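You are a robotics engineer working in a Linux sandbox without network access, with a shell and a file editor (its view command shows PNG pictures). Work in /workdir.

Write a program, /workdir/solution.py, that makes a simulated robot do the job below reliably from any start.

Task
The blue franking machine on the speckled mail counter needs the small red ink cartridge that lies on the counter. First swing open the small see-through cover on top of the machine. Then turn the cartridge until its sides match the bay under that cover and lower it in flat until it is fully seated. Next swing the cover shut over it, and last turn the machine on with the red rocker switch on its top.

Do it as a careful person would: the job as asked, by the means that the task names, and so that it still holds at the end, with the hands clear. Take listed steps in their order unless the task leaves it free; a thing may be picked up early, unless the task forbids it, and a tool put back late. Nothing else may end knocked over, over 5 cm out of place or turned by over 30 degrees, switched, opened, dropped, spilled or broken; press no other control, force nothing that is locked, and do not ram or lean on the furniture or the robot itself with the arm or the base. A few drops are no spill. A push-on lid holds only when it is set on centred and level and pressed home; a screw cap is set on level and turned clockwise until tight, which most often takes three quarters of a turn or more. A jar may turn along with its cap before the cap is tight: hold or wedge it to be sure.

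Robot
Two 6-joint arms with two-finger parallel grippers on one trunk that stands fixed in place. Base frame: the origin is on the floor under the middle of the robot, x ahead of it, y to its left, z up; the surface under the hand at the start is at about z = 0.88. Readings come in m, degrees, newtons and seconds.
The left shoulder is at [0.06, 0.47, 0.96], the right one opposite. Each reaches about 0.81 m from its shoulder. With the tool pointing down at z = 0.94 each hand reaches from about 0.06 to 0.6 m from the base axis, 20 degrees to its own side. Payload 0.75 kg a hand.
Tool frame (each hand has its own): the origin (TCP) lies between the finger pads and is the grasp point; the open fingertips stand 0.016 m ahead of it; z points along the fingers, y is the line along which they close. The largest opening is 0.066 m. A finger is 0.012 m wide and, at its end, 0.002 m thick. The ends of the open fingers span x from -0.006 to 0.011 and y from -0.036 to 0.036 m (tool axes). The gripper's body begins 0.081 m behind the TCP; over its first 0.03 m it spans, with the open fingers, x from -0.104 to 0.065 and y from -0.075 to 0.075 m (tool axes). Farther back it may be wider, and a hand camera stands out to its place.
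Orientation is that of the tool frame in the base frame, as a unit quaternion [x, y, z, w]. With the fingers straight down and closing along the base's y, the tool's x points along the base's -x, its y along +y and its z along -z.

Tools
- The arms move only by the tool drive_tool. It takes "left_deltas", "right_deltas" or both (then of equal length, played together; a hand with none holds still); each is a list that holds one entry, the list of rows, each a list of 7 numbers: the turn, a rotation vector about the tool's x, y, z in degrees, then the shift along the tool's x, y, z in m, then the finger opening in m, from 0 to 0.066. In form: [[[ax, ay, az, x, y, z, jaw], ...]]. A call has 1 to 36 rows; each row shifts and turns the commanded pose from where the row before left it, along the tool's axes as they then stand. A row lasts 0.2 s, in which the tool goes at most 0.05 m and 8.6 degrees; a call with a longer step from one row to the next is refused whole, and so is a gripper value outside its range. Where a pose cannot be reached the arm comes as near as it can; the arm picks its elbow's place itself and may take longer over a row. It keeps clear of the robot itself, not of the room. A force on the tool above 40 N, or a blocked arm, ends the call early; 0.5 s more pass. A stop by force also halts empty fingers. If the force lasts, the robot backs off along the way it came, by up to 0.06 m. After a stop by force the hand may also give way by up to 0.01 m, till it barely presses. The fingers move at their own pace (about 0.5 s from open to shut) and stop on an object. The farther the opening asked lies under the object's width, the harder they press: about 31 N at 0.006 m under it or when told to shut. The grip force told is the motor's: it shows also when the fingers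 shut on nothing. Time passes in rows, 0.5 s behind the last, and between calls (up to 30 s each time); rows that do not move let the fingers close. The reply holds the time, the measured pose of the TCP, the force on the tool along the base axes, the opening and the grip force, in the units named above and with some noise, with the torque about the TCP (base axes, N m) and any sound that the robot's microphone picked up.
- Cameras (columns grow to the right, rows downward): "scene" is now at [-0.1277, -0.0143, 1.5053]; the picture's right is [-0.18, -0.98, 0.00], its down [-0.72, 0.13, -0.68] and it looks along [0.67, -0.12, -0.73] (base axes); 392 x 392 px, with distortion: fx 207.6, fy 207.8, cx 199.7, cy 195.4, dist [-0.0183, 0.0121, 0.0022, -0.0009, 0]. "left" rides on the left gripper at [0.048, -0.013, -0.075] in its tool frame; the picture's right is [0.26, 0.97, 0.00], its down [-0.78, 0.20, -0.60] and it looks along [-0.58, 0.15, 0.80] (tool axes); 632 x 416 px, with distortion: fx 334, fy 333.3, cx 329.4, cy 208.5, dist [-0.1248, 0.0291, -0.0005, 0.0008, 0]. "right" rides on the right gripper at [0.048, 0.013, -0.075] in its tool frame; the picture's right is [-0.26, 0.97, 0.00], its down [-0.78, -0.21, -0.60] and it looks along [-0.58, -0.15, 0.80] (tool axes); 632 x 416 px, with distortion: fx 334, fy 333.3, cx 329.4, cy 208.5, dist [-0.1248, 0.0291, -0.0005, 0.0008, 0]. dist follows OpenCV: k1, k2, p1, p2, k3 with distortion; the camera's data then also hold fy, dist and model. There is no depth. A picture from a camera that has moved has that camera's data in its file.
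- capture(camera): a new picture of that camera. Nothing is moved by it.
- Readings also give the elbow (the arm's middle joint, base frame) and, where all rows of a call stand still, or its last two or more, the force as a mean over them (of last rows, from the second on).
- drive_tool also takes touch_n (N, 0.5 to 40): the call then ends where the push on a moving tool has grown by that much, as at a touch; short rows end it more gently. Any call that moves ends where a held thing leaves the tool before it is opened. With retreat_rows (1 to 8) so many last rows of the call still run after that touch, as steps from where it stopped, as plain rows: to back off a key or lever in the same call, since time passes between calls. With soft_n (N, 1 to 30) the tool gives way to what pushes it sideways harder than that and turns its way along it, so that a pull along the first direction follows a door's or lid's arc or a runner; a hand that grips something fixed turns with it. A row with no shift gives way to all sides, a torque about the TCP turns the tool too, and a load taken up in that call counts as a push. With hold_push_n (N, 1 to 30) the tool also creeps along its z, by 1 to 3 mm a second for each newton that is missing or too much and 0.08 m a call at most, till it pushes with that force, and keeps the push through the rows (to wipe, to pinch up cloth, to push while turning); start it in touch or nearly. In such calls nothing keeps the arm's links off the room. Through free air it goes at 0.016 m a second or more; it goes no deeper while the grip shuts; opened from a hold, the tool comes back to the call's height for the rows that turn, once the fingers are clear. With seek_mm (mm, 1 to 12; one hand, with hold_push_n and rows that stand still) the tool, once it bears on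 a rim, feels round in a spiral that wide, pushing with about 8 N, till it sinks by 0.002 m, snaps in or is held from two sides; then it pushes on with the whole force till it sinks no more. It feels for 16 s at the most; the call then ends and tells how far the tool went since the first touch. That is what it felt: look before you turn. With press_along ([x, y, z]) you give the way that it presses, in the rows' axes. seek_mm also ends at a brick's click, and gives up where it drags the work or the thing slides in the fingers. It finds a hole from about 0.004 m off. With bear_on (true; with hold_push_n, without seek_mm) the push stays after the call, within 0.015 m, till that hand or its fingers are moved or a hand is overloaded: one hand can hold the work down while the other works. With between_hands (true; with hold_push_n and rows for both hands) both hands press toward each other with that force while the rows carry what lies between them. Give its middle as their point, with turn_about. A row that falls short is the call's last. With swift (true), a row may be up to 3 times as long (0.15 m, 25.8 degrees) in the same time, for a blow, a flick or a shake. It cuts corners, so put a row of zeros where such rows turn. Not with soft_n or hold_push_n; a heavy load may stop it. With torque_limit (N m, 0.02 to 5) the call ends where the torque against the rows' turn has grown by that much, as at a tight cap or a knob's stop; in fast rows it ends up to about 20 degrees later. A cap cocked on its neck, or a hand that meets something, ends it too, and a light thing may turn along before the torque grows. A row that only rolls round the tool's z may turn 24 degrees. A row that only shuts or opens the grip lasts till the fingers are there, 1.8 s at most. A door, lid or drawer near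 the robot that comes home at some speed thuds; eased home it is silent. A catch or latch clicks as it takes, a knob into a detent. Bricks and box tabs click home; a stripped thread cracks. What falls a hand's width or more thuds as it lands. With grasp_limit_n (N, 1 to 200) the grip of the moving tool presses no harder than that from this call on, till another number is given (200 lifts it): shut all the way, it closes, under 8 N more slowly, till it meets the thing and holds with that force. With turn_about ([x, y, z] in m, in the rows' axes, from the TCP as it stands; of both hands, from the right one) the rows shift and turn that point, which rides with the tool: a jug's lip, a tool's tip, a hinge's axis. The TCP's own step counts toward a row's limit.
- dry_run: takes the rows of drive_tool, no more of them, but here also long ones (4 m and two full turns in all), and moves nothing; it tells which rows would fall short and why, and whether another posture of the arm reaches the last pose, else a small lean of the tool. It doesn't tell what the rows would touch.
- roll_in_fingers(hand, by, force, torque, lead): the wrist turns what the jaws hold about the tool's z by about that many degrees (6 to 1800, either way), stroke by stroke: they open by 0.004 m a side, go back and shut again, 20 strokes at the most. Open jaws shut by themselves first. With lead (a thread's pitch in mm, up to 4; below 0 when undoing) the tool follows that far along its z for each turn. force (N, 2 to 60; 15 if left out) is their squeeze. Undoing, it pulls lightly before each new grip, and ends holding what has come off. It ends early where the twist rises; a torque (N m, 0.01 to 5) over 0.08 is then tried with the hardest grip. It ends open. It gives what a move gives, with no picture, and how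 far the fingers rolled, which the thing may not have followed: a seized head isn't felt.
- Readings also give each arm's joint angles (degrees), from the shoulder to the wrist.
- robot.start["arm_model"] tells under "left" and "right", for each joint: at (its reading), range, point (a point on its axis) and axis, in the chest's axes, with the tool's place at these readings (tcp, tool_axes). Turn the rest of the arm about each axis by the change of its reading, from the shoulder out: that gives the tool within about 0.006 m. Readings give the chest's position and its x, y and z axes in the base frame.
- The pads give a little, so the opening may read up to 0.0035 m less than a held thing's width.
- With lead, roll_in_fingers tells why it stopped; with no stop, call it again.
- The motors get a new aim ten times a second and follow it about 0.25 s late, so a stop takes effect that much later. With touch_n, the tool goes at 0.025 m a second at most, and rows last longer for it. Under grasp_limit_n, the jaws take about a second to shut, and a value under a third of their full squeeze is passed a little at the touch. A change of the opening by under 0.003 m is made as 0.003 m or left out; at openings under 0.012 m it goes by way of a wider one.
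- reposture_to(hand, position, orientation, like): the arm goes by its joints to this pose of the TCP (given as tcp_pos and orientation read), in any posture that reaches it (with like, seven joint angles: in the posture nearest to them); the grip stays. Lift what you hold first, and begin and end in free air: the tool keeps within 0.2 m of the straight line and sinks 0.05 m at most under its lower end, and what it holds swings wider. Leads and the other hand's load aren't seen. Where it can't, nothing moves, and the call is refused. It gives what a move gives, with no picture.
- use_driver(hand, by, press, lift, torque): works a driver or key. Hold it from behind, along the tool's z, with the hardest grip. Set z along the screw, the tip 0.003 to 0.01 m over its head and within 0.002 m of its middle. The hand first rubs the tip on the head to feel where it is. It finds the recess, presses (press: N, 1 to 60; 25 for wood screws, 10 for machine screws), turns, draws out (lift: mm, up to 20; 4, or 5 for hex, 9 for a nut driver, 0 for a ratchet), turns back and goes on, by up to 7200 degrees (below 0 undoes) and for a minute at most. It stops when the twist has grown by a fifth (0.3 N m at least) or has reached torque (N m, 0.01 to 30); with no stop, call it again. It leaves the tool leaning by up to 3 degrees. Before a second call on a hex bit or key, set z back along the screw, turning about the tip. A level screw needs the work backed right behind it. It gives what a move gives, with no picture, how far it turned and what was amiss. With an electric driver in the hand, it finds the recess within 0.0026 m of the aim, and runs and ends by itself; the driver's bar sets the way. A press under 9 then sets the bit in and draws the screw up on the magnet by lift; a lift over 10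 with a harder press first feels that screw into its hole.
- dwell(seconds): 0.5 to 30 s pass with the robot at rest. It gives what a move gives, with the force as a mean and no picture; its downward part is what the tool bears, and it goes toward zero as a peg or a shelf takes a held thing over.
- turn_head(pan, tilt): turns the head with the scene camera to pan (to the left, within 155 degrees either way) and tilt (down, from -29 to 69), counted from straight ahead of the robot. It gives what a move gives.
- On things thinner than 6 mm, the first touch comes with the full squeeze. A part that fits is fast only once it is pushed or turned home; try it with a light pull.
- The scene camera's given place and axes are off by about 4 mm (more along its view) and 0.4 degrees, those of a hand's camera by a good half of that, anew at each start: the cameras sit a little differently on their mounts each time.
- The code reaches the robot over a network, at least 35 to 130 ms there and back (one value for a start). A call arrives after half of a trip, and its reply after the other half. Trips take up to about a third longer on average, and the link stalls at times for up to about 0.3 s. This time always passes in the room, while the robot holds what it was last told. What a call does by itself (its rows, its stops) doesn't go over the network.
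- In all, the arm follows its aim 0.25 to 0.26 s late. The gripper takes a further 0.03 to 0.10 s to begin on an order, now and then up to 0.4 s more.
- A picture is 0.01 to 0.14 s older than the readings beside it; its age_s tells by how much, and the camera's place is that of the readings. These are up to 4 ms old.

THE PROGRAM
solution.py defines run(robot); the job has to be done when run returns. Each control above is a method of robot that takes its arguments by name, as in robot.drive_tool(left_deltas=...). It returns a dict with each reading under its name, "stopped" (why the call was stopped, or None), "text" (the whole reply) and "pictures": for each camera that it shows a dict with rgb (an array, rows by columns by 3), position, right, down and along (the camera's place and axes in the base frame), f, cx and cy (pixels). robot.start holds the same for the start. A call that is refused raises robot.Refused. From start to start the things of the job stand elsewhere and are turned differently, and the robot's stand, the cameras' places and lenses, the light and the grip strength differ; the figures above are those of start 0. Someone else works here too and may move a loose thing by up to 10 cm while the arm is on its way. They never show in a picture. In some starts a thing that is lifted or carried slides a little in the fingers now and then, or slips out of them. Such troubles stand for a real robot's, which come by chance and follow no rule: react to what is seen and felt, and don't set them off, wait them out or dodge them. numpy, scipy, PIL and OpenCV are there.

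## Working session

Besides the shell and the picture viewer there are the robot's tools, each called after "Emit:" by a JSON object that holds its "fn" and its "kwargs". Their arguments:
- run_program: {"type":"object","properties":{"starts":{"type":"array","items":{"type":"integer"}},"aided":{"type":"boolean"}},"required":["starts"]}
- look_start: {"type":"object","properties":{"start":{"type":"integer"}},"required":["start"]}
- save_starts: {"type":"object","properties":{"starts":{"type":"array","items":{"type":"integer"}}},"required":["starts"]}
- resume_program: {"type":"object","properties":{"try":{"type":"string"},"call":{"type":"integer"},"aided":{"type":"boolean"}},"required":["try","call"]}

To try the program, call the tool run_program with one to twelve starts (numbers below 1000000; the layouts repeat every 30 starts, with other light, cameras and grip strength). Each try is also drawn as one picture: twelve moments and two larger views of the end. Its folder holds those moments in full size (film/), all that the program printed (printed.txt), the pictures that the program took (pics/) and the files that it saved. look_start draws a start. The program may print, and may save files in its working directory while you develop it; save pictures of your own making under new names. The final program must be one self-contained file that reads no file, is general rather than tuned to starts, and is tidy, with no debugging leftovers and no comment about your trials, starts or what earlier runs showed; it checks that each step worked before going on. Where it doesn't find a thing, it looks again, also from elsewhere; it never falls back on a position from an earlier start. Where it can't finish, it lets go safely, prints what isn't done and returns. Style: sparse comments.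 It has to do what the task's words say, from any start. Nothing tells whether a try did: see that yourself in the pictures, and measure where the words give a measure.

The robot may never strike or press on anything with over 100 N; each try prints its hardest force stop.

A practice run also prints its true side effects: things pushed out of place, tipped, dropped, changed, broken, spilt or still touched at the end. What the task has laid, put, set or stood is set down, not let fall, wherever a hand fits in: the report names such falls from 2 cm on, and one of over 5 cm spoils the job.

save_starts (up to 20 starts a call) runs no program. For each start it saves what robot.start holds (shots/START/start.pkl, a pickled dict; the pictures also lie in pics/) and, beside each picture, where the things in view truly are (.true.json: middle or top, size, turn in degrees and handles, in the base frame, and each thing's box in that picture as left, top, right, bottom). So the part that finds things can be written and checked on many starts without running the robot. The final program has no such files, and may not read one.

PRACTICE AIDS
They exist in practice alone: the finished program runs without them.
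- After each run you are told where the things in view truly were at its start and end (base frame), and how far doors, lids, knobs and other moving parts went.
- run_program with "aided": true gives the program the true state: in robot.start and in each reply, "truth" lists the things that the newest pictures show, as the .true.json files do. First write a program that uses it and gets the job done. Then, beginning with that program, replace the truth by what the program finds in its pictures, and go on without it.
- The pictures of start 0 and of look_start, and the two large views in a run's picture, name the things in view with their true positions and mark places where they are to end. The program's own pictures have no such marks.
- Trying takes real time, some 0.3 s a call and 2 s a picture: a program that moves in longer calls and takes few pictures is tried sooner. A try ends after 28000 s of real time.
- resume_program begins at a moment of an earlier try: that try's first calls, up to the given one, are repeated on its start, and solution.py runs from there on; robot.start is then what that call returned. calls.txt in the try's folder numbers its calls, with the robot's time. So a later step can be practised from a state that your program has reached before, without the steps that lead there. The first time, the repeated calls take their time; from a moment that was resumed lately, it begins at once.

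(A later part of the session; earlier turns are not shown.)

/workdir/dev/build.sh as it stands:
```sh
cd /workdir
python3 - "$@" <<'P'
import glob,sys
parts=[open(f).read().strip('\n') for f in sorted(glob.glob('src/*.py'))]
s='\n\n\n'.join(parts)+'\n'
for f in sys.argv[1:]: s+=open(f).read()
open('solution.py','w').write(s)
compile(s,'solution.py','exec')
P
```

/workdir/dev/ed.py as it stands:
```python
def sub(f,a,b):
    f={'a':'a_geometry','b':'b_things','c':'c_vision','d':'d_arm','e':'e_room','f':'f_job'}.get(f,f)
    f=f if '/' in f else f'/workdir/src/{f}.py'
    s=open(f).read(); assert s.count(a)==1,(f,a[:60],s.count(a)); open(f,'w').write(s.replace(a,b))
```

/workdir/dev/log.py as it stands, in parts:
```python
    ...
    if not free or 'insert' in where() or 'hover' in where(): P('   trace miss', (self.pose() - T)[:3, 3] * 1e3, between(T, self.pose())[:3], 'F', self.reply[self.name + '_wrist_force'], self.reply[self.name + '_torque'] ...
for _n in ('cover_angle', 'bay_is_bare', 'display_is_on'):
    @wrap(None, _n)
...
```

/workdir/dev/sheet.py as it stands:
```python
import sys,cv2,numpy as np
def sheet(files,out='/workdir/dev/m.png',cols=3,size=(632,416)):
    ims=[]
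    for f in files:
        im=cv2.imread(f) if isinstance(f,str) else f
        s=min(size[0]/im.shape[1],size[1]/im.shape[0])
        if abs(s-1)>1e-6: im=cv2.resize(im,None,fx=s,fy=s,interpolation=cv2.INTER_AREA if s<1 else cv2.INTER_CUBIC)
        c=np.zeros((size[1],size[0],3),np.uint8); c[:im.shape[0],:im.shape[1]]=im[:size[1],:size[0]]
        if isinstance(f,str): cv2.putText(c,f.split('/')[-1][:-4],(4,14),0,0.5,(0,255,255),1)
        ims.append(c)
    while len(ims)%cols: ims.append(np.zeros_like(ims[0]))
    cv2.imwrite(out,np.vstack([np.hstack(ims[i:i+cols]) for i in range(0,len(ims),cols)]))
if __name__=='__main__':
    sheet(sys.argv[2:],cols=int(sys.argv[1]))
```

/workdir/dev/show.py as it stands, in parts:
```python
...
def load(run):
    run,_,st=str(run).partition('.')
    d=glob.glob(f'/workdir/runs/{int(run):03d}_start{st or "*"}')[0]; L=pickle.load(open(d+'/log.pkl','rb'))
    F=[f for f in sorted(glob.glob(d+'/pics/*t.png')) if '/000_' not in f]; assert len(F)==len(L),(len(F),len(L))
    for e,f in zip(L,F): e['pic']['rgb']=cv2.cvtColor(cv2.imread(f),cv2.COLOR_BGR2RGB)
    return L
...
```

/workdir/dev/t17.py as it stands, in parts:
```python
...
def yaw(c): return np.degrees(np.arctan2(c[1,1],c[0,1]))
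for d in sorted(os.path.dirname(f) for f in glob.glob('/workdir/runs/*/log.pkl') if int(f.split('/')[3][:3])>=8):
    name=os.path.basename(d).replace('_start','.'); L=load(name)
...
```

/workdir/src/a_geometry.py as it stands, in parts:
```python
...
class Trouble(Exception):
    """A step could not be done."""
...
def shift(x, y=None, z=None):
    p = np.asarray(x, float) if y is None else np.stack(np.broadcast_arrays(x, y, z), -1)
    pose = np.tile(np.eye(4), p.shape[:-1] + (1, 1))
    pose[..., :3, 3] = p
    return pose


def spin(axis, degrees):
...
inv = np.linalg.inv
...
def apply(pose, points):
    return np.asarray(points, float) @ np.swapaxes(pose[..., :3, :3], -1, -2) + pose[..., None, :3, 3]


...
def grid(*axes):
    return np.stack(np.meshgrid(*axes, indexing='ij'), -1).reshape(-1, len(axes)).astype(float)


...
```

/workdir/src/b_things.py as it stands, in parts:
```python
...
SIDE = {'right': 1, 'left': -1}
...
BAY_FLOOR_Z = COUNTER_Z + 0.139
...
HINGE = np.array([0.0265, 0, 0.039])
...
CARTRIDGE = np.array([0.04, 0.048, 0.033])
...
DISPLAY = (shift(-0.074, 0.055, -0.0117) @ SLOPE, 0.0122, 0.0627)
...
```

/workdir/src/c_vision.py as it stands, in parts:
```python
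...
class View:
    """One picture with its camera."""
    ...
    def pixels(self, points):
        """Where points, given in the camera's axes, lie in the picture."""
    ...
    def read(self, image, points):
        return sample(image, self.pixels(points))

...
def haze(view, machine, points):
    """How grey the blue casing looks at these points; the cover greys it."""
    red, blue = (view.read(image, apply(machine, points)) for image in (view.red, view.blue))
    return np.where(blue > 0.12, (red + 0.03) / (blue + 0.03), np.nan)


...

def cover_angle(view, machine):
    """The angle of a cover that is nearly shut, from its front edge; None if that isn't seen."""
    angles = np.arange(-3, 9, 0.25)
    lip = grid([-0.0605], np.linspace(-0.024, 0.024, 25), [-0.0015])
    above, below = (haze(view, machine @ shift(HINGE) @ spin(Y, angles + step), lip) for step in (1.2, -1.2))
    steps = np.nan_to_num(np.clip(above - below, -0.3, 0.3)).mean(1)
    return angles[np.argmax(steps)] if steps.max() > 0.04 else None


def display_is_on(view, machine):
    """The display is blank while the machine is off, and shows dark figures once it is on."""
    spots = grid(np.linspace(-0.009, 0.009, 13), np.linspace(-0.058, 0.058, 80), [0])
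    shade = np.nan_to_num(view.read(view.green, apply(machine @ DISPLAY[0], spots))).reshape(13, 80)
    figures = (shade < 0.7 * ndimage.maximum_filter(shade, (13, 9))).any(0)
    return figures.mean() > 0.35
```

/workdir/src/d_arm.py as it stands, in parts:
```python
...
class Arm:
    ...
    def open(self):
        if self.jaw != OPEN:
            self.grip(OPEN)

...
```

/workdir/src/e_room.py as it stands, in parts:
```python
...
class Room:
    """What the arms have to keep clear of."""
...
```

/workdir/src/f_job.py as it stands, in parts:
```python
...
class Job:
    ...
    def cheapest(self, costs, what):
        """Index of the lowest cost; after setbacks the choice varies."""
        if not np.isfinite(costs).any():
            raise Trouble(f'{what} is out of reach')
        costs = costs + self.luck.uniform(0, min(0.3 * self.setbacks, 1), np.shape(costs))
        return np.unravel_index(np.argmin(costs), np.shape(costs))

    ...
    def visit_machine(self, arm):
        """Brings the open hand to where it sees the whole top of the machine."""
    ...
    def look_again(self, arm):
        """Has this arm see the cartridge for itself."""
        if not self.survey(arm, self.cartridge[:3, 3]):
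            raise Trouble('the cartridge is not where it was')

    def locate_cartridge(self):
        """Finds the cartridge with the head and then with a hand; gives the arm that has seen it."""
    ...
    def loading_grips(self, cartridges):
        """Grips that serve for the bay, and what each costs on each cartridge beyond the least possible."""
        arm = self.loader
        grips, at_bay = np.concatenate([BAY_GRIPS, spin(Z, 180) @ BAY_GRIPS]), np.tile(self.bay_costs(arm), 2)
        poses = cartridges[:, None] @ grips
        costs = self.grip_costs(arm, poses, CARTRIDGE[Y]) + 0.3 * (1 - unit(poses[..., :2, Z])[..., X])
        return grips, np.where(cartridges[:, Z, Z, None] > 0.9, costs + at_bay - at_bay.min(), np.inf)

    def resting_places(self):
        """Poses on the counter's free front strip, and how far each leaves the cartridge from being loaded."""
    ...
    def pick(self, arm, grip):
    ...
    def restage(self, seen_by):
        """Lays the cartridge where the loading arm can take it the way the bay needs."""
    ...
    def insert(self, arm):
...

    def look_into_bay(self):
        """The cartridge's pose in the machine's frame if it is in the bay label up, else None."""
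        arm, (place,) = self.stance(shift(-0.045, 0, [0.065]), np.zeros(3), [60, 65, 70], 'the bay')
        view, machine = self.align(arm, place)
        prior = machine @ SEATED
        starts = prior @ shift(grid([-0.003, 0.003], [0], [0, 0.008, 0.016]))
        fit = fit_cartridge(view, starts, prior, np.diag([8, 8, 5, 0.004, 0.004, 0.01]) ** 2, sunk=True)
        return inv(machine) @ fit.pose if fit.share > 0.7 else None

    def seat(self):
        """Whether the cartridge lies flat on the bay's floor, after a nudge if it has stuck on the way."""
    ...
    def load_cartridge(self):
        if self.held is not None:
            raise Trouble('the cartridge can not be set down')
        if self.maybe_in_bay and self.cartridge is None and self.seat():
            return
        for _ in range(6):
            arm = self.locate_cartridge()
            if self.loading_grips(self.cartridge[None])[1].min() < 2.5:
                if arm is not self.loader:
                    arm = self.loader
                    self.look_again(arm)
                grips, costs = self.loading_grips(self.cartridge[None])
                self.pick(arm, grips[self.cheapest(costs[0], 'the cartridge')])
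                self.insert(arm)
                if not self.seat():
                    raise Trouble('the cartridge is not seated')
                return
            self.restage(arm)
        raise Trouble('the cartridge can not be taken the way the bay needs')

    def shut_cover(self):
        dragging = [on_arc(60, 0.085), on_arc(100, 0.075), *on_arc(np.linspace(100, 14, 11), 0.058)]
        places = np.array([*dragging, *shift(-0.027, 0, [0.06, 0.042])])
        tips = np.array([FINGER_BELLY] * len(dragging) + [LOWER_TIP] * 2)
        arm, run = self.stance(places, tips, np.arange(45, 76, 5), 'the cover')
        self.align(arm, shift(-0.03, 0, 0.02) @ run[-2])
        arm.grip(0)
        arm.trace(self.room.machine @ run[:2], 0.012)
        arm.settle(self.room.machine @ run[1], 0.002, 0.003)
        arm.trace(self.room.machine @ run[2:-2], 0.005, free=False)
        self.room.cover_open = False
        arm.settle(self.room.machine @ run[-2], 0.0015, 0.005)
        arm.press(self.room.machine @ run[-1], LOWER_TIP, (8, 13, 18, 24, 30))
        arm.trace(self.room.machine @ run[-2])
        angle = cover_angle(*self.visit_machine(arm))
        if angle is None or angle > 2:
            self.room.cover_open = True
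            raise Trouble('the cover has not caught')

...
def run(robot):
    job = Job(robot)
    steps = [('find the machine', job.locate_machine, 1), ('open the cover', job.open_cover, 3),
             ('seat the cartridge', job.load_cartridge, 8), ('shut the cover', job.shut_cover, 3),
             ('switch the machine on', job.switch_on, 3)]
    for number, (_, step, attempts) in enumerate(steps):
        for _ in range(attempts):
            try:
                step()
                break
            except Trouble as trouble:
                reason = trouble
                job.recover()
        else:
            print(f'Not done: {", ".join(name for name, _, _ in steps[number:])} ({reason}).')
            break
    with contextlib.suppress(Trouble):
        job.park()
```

```bash
cd /workdir; grep -n "TROUBLE" -B9 -A8 runs/012_start3/trace.txt | cut -c1-150;  grep -n "TROUBLE" -B7 -A8 runs/012_start55/trace.txt | cut -c1-150; grep -h "cover_angle" runs/01[12]*/trace.txt | awk '{printf "%s ", $4}'
```

```text
13- 21   41    cart left [298.8 122.1 896.7] yaw 118.8 up 1.00 true [0.302, 0.124, 0.896] -60.0
14- 24   52 C[4] 0.96 sur 0.3 [ 1.8 -1.  -1.4] [-0.4 -1.   3.2] survey<look_again
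15- 24   52 C[4] 0.57 sur 1.3 [-5.2 -5.1 -4. ] [ 1.2 -2.4  2.1] survey<look_again
16- 24   52 C[4] 0.96 sur 2.4 [ 1.9 -0.7 -0. ] [-0.  -0.   1.3] survey<look_again
17- 24   52    cart right [295.2  75.4 896.6] yaw 119.8 up 1.00 true [0.29, 0.067, 0.896] -61.0
18- 24   52 PICK right pitch 50 head 30 cam top span 0.048 [ 78.1  31.8  86.9 -59.2  41.8 -90.3]
19- 26   58 C[5] 0.59 sur 1.4 [-8.2  0.9 -2.7] [-0.8 -0.3  3.3] pick<load_cartridge
20- 26   58 C[5] 0.71 sur 1.8 [-0.2  5.8 -2.2] [1.1 2.1 8.3] pick<load_cartridge
21- 26   58    cart right [302.8  57.  877.8] yaw -151.9 up 1.00 true [0.287, 0.052, 0.896] -61.0
22: 26   58 ## TROUBLE the cartridge can no longer be taken this way @ pick<load_cartridge
23- 27   60    trace miss [-1.7 -0.5 -9.7] [-0.5 -1.  -0.8] F [2.0, 7.8, -6.5] [0.01, 0.05, -0.02] bend 78 recover
24- 30   72 C[6] 0.82 sur 0.3 [ 0.1 -0.3  0.9] [2.  2.1 3.6] survey<locate_cartridge
25- 30   72 C[6] 0.56 sur 0.5 [ 3.   3.9 -0.8] [-1.3  0.8  2.4] survey<locate_cartridge
26- 30   72 C[6] 0.81 sur 0.5 [0.4 0.5 0. ] [-0.  -0.  -0.8] survey<locate_cartridge
27- 30   72    cart left [284.   49.  896.5] yaw -62.6 up 1.00 true [0.287, 0.052, 0.896] -61.0
28- 33   81 C[7] 1.00 sur 0.9 [ 2.7 -1.1 -0.7] [-2.  -3.4  5.8] survey<look_again
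29- 33   81 C[7] 0.62 sur 1.8 [-5.5 -3.  -2.4] [ 4.2 -6.1 -3.8] survey<look_again
30- 33   81 C[7] 1.00 sur 0.1 [ 0.  -0.1 -0. ] [-0.  -0.  -1.5] survey<look_again
37- 38   69    cart right [ 400.2 -199.3  896.4] yaw 89.9 up 1.00 true [0.402, -0.204, 0.896] -88.0
38- 40   70 C[9] 0.86 sur 1.4 [-1.4 -1.3 -1.3] [-2.7 -1.2  8.8] pick<load_cartridge
39- 40   70 C[9] 0.74 sur 0.5 [-3.1 -2.1 -0.4] [-3.7 -1.2  1.3] pick<load_cartridge
40- 40   70 C[9] 0.86 sur 0.1 [ 0.1 -0.1 -0.1] [-0.  -0.   0.1] pick<load_cartridge
41- 40   70    cart right [ 400.2 -199.2  896.5] yaw 89.6 up 1.00 true [0.402, -0.204, 0.896] -88.0
42- 41   73    trace miss [-0.   0.7  0. ] [-0.1 -0.1 -0.4] F [-6.3, -5.4, 4.6] [-0.19, -0.1, -0.31] bend 114 settle
43- 43   77 !! stopped drive_tool stopped in row 6 (right hand): the held thing left the tool; the commanded pose is now the measured one
44: 43   77 ## TROUBLE the right arm stopped in row 6 (right hand): the held thing left the tool; the commanded pose is now the measured one @ send<fo
45- 43   77    F [0.1, -2.0, -0.7] [0.09, -0.06, 0.2] q [ 57.7   5.5 122.9 -74.4  42.2 -70.5]
46- 45   80    trace miss [ 0.2  0.2 -1.2] [ 0.3 -0.1 -0.2] F [0.4, -3.0, -8.7] [0.18, -0.03, 0.32] bend 111 recover
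47- 52   92 C[10] 0.89 sur 2.0 [-0.6 -0.7 -1.2] [-5.9 -2.8  9.2] survey<locate_cartridge
48- 52   92 C[10] 0.86 sur 13.0 [-5.9  1.7 -4.4] [-1.9 14.1 23.9] survey<locate_cartridge
49- 52   92 C[10] 0.88 sur 0.1 [-0.3 -0.3 -0.1] [-0.  -0.   0.9] survey<locate_cartridge
50- 52   92    cart right [ 390.7 -193.9  896.5] yaw 79.0 up 1.00 true [0.398, -0.204, 0.896] -100.0
51- 52   92 PICK right pitch 52 head -11 cam top span 0.048 [ 63.   13.8 119.8 -76.   53.1 -55.2]
52- 54   99 C[11] 0.86 sur 0.7 [-0.   0.7  0.2] [-2.2 -0.1  6.4] pick<load_cartridge
0.25 0.5 1.0 0.25 0.75 0.5 0.5 8.75 0.75 0.5 0.5 0.5 0.5 0.5 0.5 
```

```bash
cd /workdir/dev; cat > t21.py <<'P'
from show import *
np.set_printoptions(precision=2,suppress=True,linewidth=220)
ims=[]
for name in sys.argv[1:]:
    L=load(name)
    for i,e in enumerate(L):
        if e['tag']=='visit_machine<shut_cover':
            v=View(e['pic']); m=e['fits'][-1][3]
            angles=np.arange(-3,9,0.75); lip=grid([-0.0605],np.linspace(-0.024,0.024,25),[-0.0015])
            ab,be=(haze(v,m@shift(HINGE)@spin(Y,angles+s),lip) for s in (1.2,-1.2))
            print(name,i,np.nan_to_num(np.clip(ab-be,-.3,.3)).mean(1))
            u=v.pixels(apply(m,[[-0.02,0,0.04]]))[0].astype(int); im=cv2.cvtColor(e['pic']['rgb'],cv2.COLOR_RGB2BGR)
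            im=np.pad(im,((100,100),(100,100),(0,0)))[u[1]+20:u[1]+180,u[0]-20:u[0]+220]; im=(255*(im/255.)**0.7).astype(np.uint8)
            im=cv2.resize(im,(474,312),interpolation=cv2.INTER_CUBIC); cv2.putText(im,f'{name}:{i}',(4,16),0,0.55,(0,255,255),2); ims.append(im)
sheet(ims,cols=4,size=(474,312))
P
rm -f m.png; python3 t21.py 12.15 12.3 12.8 12.10 12.18 12.55 12.43
```

```text
12.15 28 [-0.02 -0.01  0.02  0.06  0.1   0.1   0.08  0.07  0.07  0.05  0.01 -0.01  0.02  0.04  0.07  0.19]
12.15 32 [ 0.02  0.02  0.04  0.08  0.11  0.13  0.11  0.09  0.06  0.04  0.02 -0.   -0.01  0.    0.02  0.03]
12.3 17 [ 0.02  0.03  0.05  0.09  0.12  0.12  0.1   0.07  0.04  0.03  0.   -0.01 -0.01  0.    0.02  0.03]
12.8 12 [ 0.02  0.03  0.06  0.09  0.12  0.13  0.1   0.07  0.05  0.02 -0.   -0.02 -0.01  0.    0.02  0.03]
12.10 16 [ 0.02  0.03  0.06  0.09  0.12  0.13  0.1   0.07  0.05  0.03  0.01 -0.   -0.01  0.    0.02  0.03]
12.18 16 [ 0.02  0.03  0.05  0.09  0.12  0.13  0.11  0.08  0.06  0.04  0.01 -0.01 -0.01  0.    0.01  0.03]
12.55 21 [ 0.02  0.03  0.05  0.08  0.11  0.12  0.1   0.07  0.05  0.03  0.   -0.01 -0.01  0.    0.02  0.03]
12.43 18 [ 0.01  0.02  0.04  0.07  0.12  0.13  0.1   0.05  0.03  0.01  0.   -0.   -0.    0.01  0.01  0.02]
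```

View /workdir/dev/m.png

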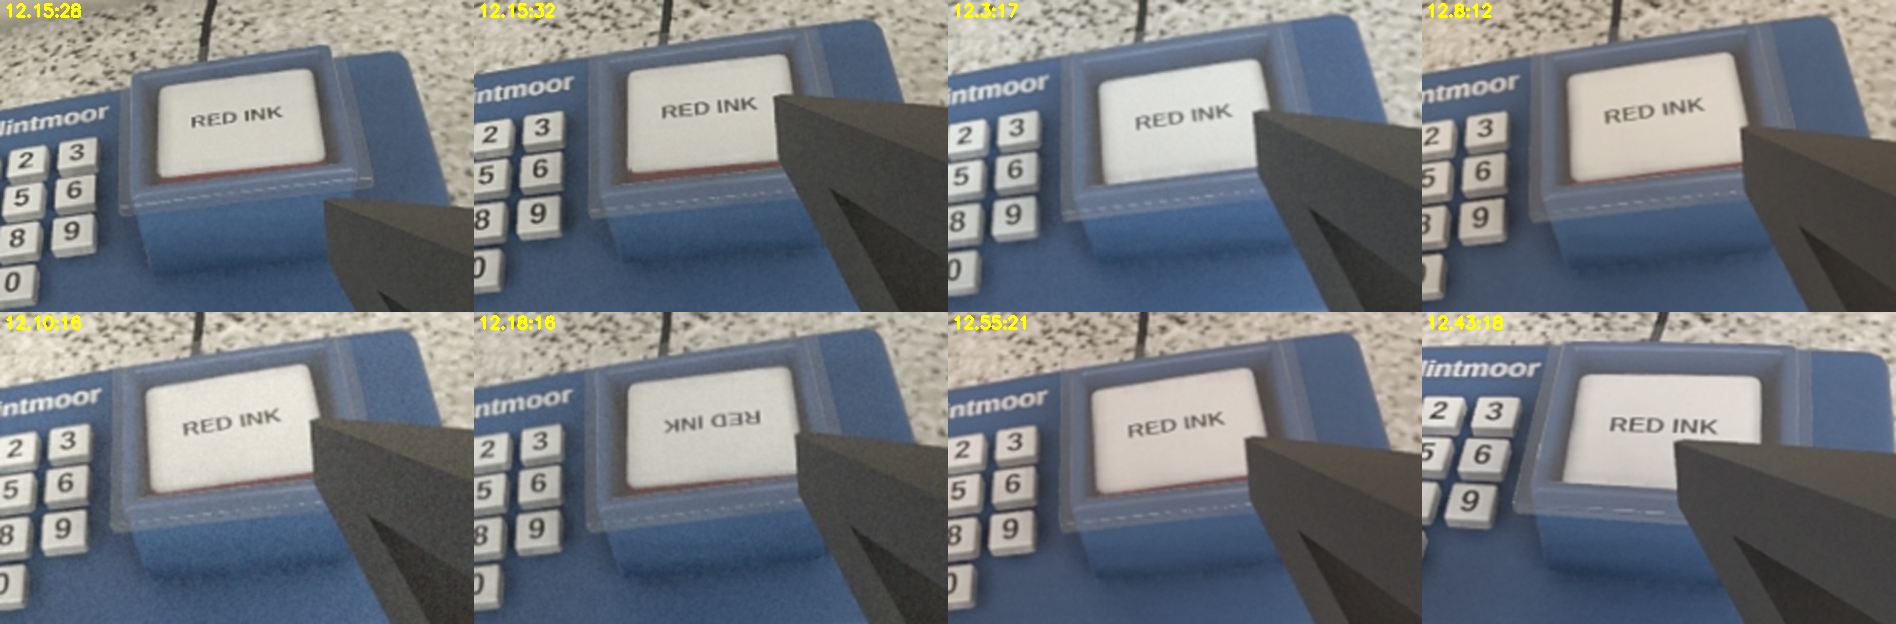

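```bash
cd /workdir/dev; python3 - <<'P'
from ed import sub
s=open('/workdir/src/c_vision.py').read()
a=s.index('def cover_angle'); b=s.index('def display_is_on')
sub('c',s[a:b],'''def cover_is_shut(view, machine):
    """Whether the cover's front edge shows where it lies when shut."""
    angles = np.arange(-3, 6, 0.25)
    lip = grid([-0.0605], np.linspace(-0.024, 0.024, 25), [-0.0015])
    above, below = (haze(view, machine @ shift(HINGE) @ spin(Y, angles + step), lip) for step in (1.2, -1.2))
    steps = np.nan_to_num(np.clip(above - below, -0.3, 0.3)).mean(1)
    return steps.max() > 0.04 and angles[np.argmax(steps)] <= 2


''')
sub('f','''        angle = cover_angle(*self.visit_machine(arm))
        if angle is None or angle > 2:
''','''        if not cover_is_shut(*self.visit_machine(arm)):
''')
sub('/workdir/dev/log.py',"'cover_angle'","'cover_is_shut'")
s=open('/workdir/src/f_job.py').read()
a=s.index('        for _ in range(6):\n            arm = self.locate_cartridge()'); b=s.index("        raise Trouble('the cartridge can not be taken the way")
sub('f',s[a:b],'''        for bearable in np.arange(2.5, 8):
            arm = self.locate_cartridge()
            if arm is not self.loader and self.loading_grips(self.cartridge[None])[1].min() < bearable:
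                arm = self.loader
                self.look_again(arm)
            grips, (costs,) = self.loading_grips(self.cartridge[None])
            if costs.min() < bearable:
                self.pick(arm, grips[self.cheapest(costs, 'the cartridge')])
                self.insert(arm)
                if not self.seat():
                    raise Trouble('the cartridge is not seated')
                return
            self.restage(arm)
''')
sub('f',"job.load_cartridge, 8)","job.load_cartridge, 12)")
P
cat > t22.py <<'P'
from show import *
np.set_printoptions(precision=2,suppress=True,linewidth=220)
for d in sorted(os.path.dirname(f) for f in glob.glob('/workdir/runs/*/log.pkl') if int(f.split('/')[3][:3])>=int(sys.argv[1])):
    name=os.path.basename(d).replace('_start','.'); L=load(name); out=[]
    def bare(v,m):
        b=grid([0.023],np.linspace(-0.02,0.02,9),[0.024,0.028,0.032]); f=grid([-0.027],np.linspace(-0.02,0.02,9),[0.004,0.009])
        return np.nanmedian(haze(v,m,b))-np.nanmedian(haze(v,m,f))
    def disp(v,m):
        sp=grid(np.linspace(-0.009,0.009,13),np.linspace(-0.058,0.058,80),[0]); sh=np.nan_to_num(v.read(v.green,apply(m@DISPLAY[0],sp))).reshape(13,80)
        return (sh<0.7*ndimage.maximum_filter(sh,(13,9))).any(0).mean()
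    def lip(v,m):
        an=np.arange(-3,6,0.25); l=grid([-0.0605],np.linspace(-0.024,0.024,25),[-0.0015])
        ab,be=(haze(v,m@shift(HINGE)@spin(Y,an+s),l) for s in (1.2,-1.2)); st=np.nan_to_num(np.clip(ab-be,-.3,.3)).mean(1); return '%.2f@%.1f'%(st.max(),an[st.argmax()])
    for i,e in enumerate(L):
        if not e['fits'] or e['fits'][0][0]!='machine': continue
        m=e['fits'][0][3]; t=e['tag']
        if i==0: v=View(e['pic']); out.append('shutbare %.2f'%bare(v,m))
        if t=='visit_machine<open_cover': v=View(e['pic']); out.append('bare %.2f lip %s off %.2f'%(bare(v,m),lip(v,m),disp(v,m)))
        if t=='visit_machine<shut_cover': v=View(e['pic']); out.append('lip %s'%lip(v,m))
        if t=='visit_machine<switch_on': v=View(e['pic']); out.append('on %.2f'%disp(v,m))
        if 'look_into_bay' in t and len(e['fits'])==2:
            c=inv(m)@e['fits'][1][3]; top=apply(c,grid([-0.01,0,0.01],[-0.013,0,0.013],[CARTRIDGE[Z]/2])); out.append('seat %.2f %.1f'%(e['fits'][1][4],(top[:,2].max()-0.033)*1e3))
    mm={}
    for e in L:
        if e['fits'] and e['fits'][0][0]=='machine': k=e['tag'].split('<')[-1][:4] if 'align' in e['tag'] else e['tag'][:4]+'.'; mm[k]=min(mm.get(k,999),e['fits'][0][4])
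    print(name,'|'.join(out),*mm.values())
P
python3 t22.py 11; cat > t23.py <<'P'
from show import *
class A(Arm):
    def __init__(s,name): s.name=name; s.side=SIDE[name]; s.error=np.zeros(9)
J=Job.__new__(Job); J.arms=[A(n) for n in SIDE]; J.busy=None; J.setbacks=0
for x,y in [(.606,-.23),(.556,-.18),(.556,-.08),(.556,.02),(.556,-.28),(.606,-.03),(.606,-.28),(.556,-.23),(.656,-.28),(.656,-.23)]:
    J.room=Room(shift(x,y,BAY_FLOOR_Z)); J.room.cover_open=True; p,c=J.resting_places(); print(x,y,np.round(c[[0,5,20,60]],1),np.round(p[0,:2,3],2))
P
python3 t23.py
```

```text
011.0 shutbare 0.25|bare 0.02 lip 0.02@4.8 off 0.01|seat 1.00 -0.7|lip 0.12@0.2|on 0.71 233 203 185 81 162 236 65
011.13 shutbare 0.27|bare 0.02 lip 0.02@0.2 off 0.00|seat 0.93 -4.5|lip 0.12@0.5|on 0.75 250 195 124 47 190 218 95
011.16 shutbare 0.24|bare 0.03 lip 0.01@5.8 off 0.20|seat 1.00 -0.5|lip 0.11@1.0|on 0.74 185 185 194 51 111 85 155
011.21 shutbare 0.25|bare 0.02 lip 0.01@3.0 off 0.00|seat 1.00 -0.6|lip 0.12@0.2 258 211 194 74 165 236 58
011.25 shutbare 0.25|bare 0.01 lip 0.02@3.8 off 0.00|seat 1.00 -1.1|lip 0.14@0.8 240 204 193 81 164 219 38
011.29 shutbare 0.24|bare 0.02 lip 0.02@5.8 off 0.00|seat 1.00 -2.0|lip 0.11@0.5|on 0.62 201 193 140 48 188 216 106
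012.10 shutbare 0.26|bare 0.02 lip 0.02@5.8 off 0.00|seat 1.00 -0.6|lip 0.13@0.5|on 0.71 262 212 193 75 162 239 149
012.15 shutbare 0.26|bare 0.02 lip 0.02@3.5 off 0.00|seat 0.25 -0.5|seat 1.00 -0.7|lip 0.11@0.5|lip 0.13@0.8|on 0.71 235 209 158 153 55 227 176
012.18 shutbare 0.25|bare 0.02 lip 0.02@5.0 off 0.00|seat 1.00 -0.8|lip 0.13@0.5|on 0.72 257 214 199 87 167 236 162
012.3 shutbare 0.24|bare 0.02 lip 0.02@5.8 off 0.00|seat 1.00 -0.7|lip 0.13@0.5|on 0.71 255 203 191 62 156 238 172
012.43 shutbare 0.25|bare 0.02 lip 0.02@5.0 off 0.00|seat 1.00 -0.8|lip 0.13@0.5|on 0.76 115 200 120 48 182 220 190
012.51 shutbare 0.25|bare 0.02 lip 0.02@3.2 off 0.00|seat 1.00 -0.8|lip 0.13@0.5|on 0.72 257 207 198 84 161 227 163
012.55 shutbare 0.24|bare 0.02 lip 0.02@5.8 off 0.00|seat 1.00 -0.5|lip 0.12@0.5|on 0.71 258 209 194 54 160 224 144
012.8 shutbare 0.24|bare 0.03 lip 0.02@-1.2 off 0.00|seat 1.00 -0.6|lip 0.13@0.5|on 0.66 225 206 191 55 159 238 210
0.606 -0.23 [0. 0. 0. 0.] [ 0.35 -0.2 ]
0.556 -0.18 [0. 0. 0. 0.] [ 0.3 -0.2]
0.556 -0.08 [0. 0. 0. 0.] [ 0.3 -0.2]
0.556 0.02 [0.2 0.2 0.2 0.2] [0.32 0.1 ]
0.556 -0.28 [0. 0. 0. 0.] [ 0.3 -0.2]
0.606 -0.03 [0.  0.  0.  0.5] [0.37 0.  ]
0.606 -0.28 [0. 0. 0. 0.] [ 0.35 -0.2 ]
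0.556 -0.23 [0. 0. 0. 0.] [ 0.3 -0.2]
0.656 -0.28 [0. 0. 0. 0.] [ 0.4 -0.2]
0.656 -0.23 [0. 0. 0. 0.] [ 0.4 -0.2]
```

```bash
cd /workdir/dev; python3 - <<'P'
from ed import sub
sub('c','figures.mean() > 0.35','figures.mean() > 0.42')
P
cd ..; grep " M\[" runs/012_start43/trace.txt | cut -c1-140; sh dev/build.sh dev/log.py
```

```text
  4    8 M[0] 261 sur 1.4 [-1.6 -2.7  0.4] [-3.   7.5  6. ] cov -0.0 sw -12.0 visit_machine<stance
  6   11 M[1] 200 sur 0.8 [ 0.4 -0.4  0.1] [1.  0.1 1.1] cov -0.0 sw -12.0 align<open_cover
 16   30 M[2] 264 sur 0.1 [-0.2  0.   0.2] [-1.   1.3 -0.3] cov 100.0 sw -12.0 visit_machine<open_cover
 51  101 M[10] 120 sur 7.4 [ 0.2  1.4 -1.1] [-5.  -6.3 -1.4] cov 100.0 sw -12.0 align<insert
 53  102 M[11] 131 sur 1.4 [-0.1  0.3 -0. ] [ 0.5 -0.1 -0.7] cov 100.0 sw -12.0 align<insert
 64  118 M[13] 264 sur 1.7 [ 0.   0.8 -0.4] [-2.3 -1.5 -4.1] cov 100.0 sw -12.0 visit_machine<stance
 66  120 M[14] 182 sur 1.3 [-0.1  0.3 -0.2] [ 0.  -1.1  0.3] cov 100.0 sw -12.0 align<look_into_bay
 68  121 M[15] 264 sur 0.1 [-0.1 -0.   0.1] [ 0.4  1.1 -0.2] cov 100.0 sw -12.0 visit_machine<stance
 70  124 M[16] 220 sur 1.6 [-0.   0.7  0.7] [-4.2  0.8 -2.9] cov 100.0 sw -12.0 align<shut_cover
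 72  125 M[17] 231 sur 0.1 [-0.1  0.1  0.1] [-0.2  0.  -0.1] cov 100.0 sw -12.0 align<shut_cover
 84  146 M[18] 263 sur 0.1 [-0.1 -0.3 -0.7] [ 2.6 -1.9  1.7] cov -0.0 sw -12.0 visit_machine<shut_cover
 87  161 M[19] 256 sur 2.0 [ 3.4 -0.6 -0.8] [ 8.3 -3.9 -0.1] cov -0.0 sw -12.0 visit_machine<stance
 89  163 M[20] 193 sur 0.5 [0.1 0.3 0. ] [ 0.8 -0.6 -0.6] cov -0.0 sw -12.0 align<switch_on
 91  164 M[21] 190 sur 0.1 [ 0.   0.1 -0. ] [-0.  -0.3  0.1] cov -0.0 sw -12.0 align<switch_on
 96  174 M[22] 115 sur 0.1 [ 0.1 -0.1 -0. ] [-1.1 -0.1  0.2] cov -0.0 sw 11.9 visit_machine<switch_on
```

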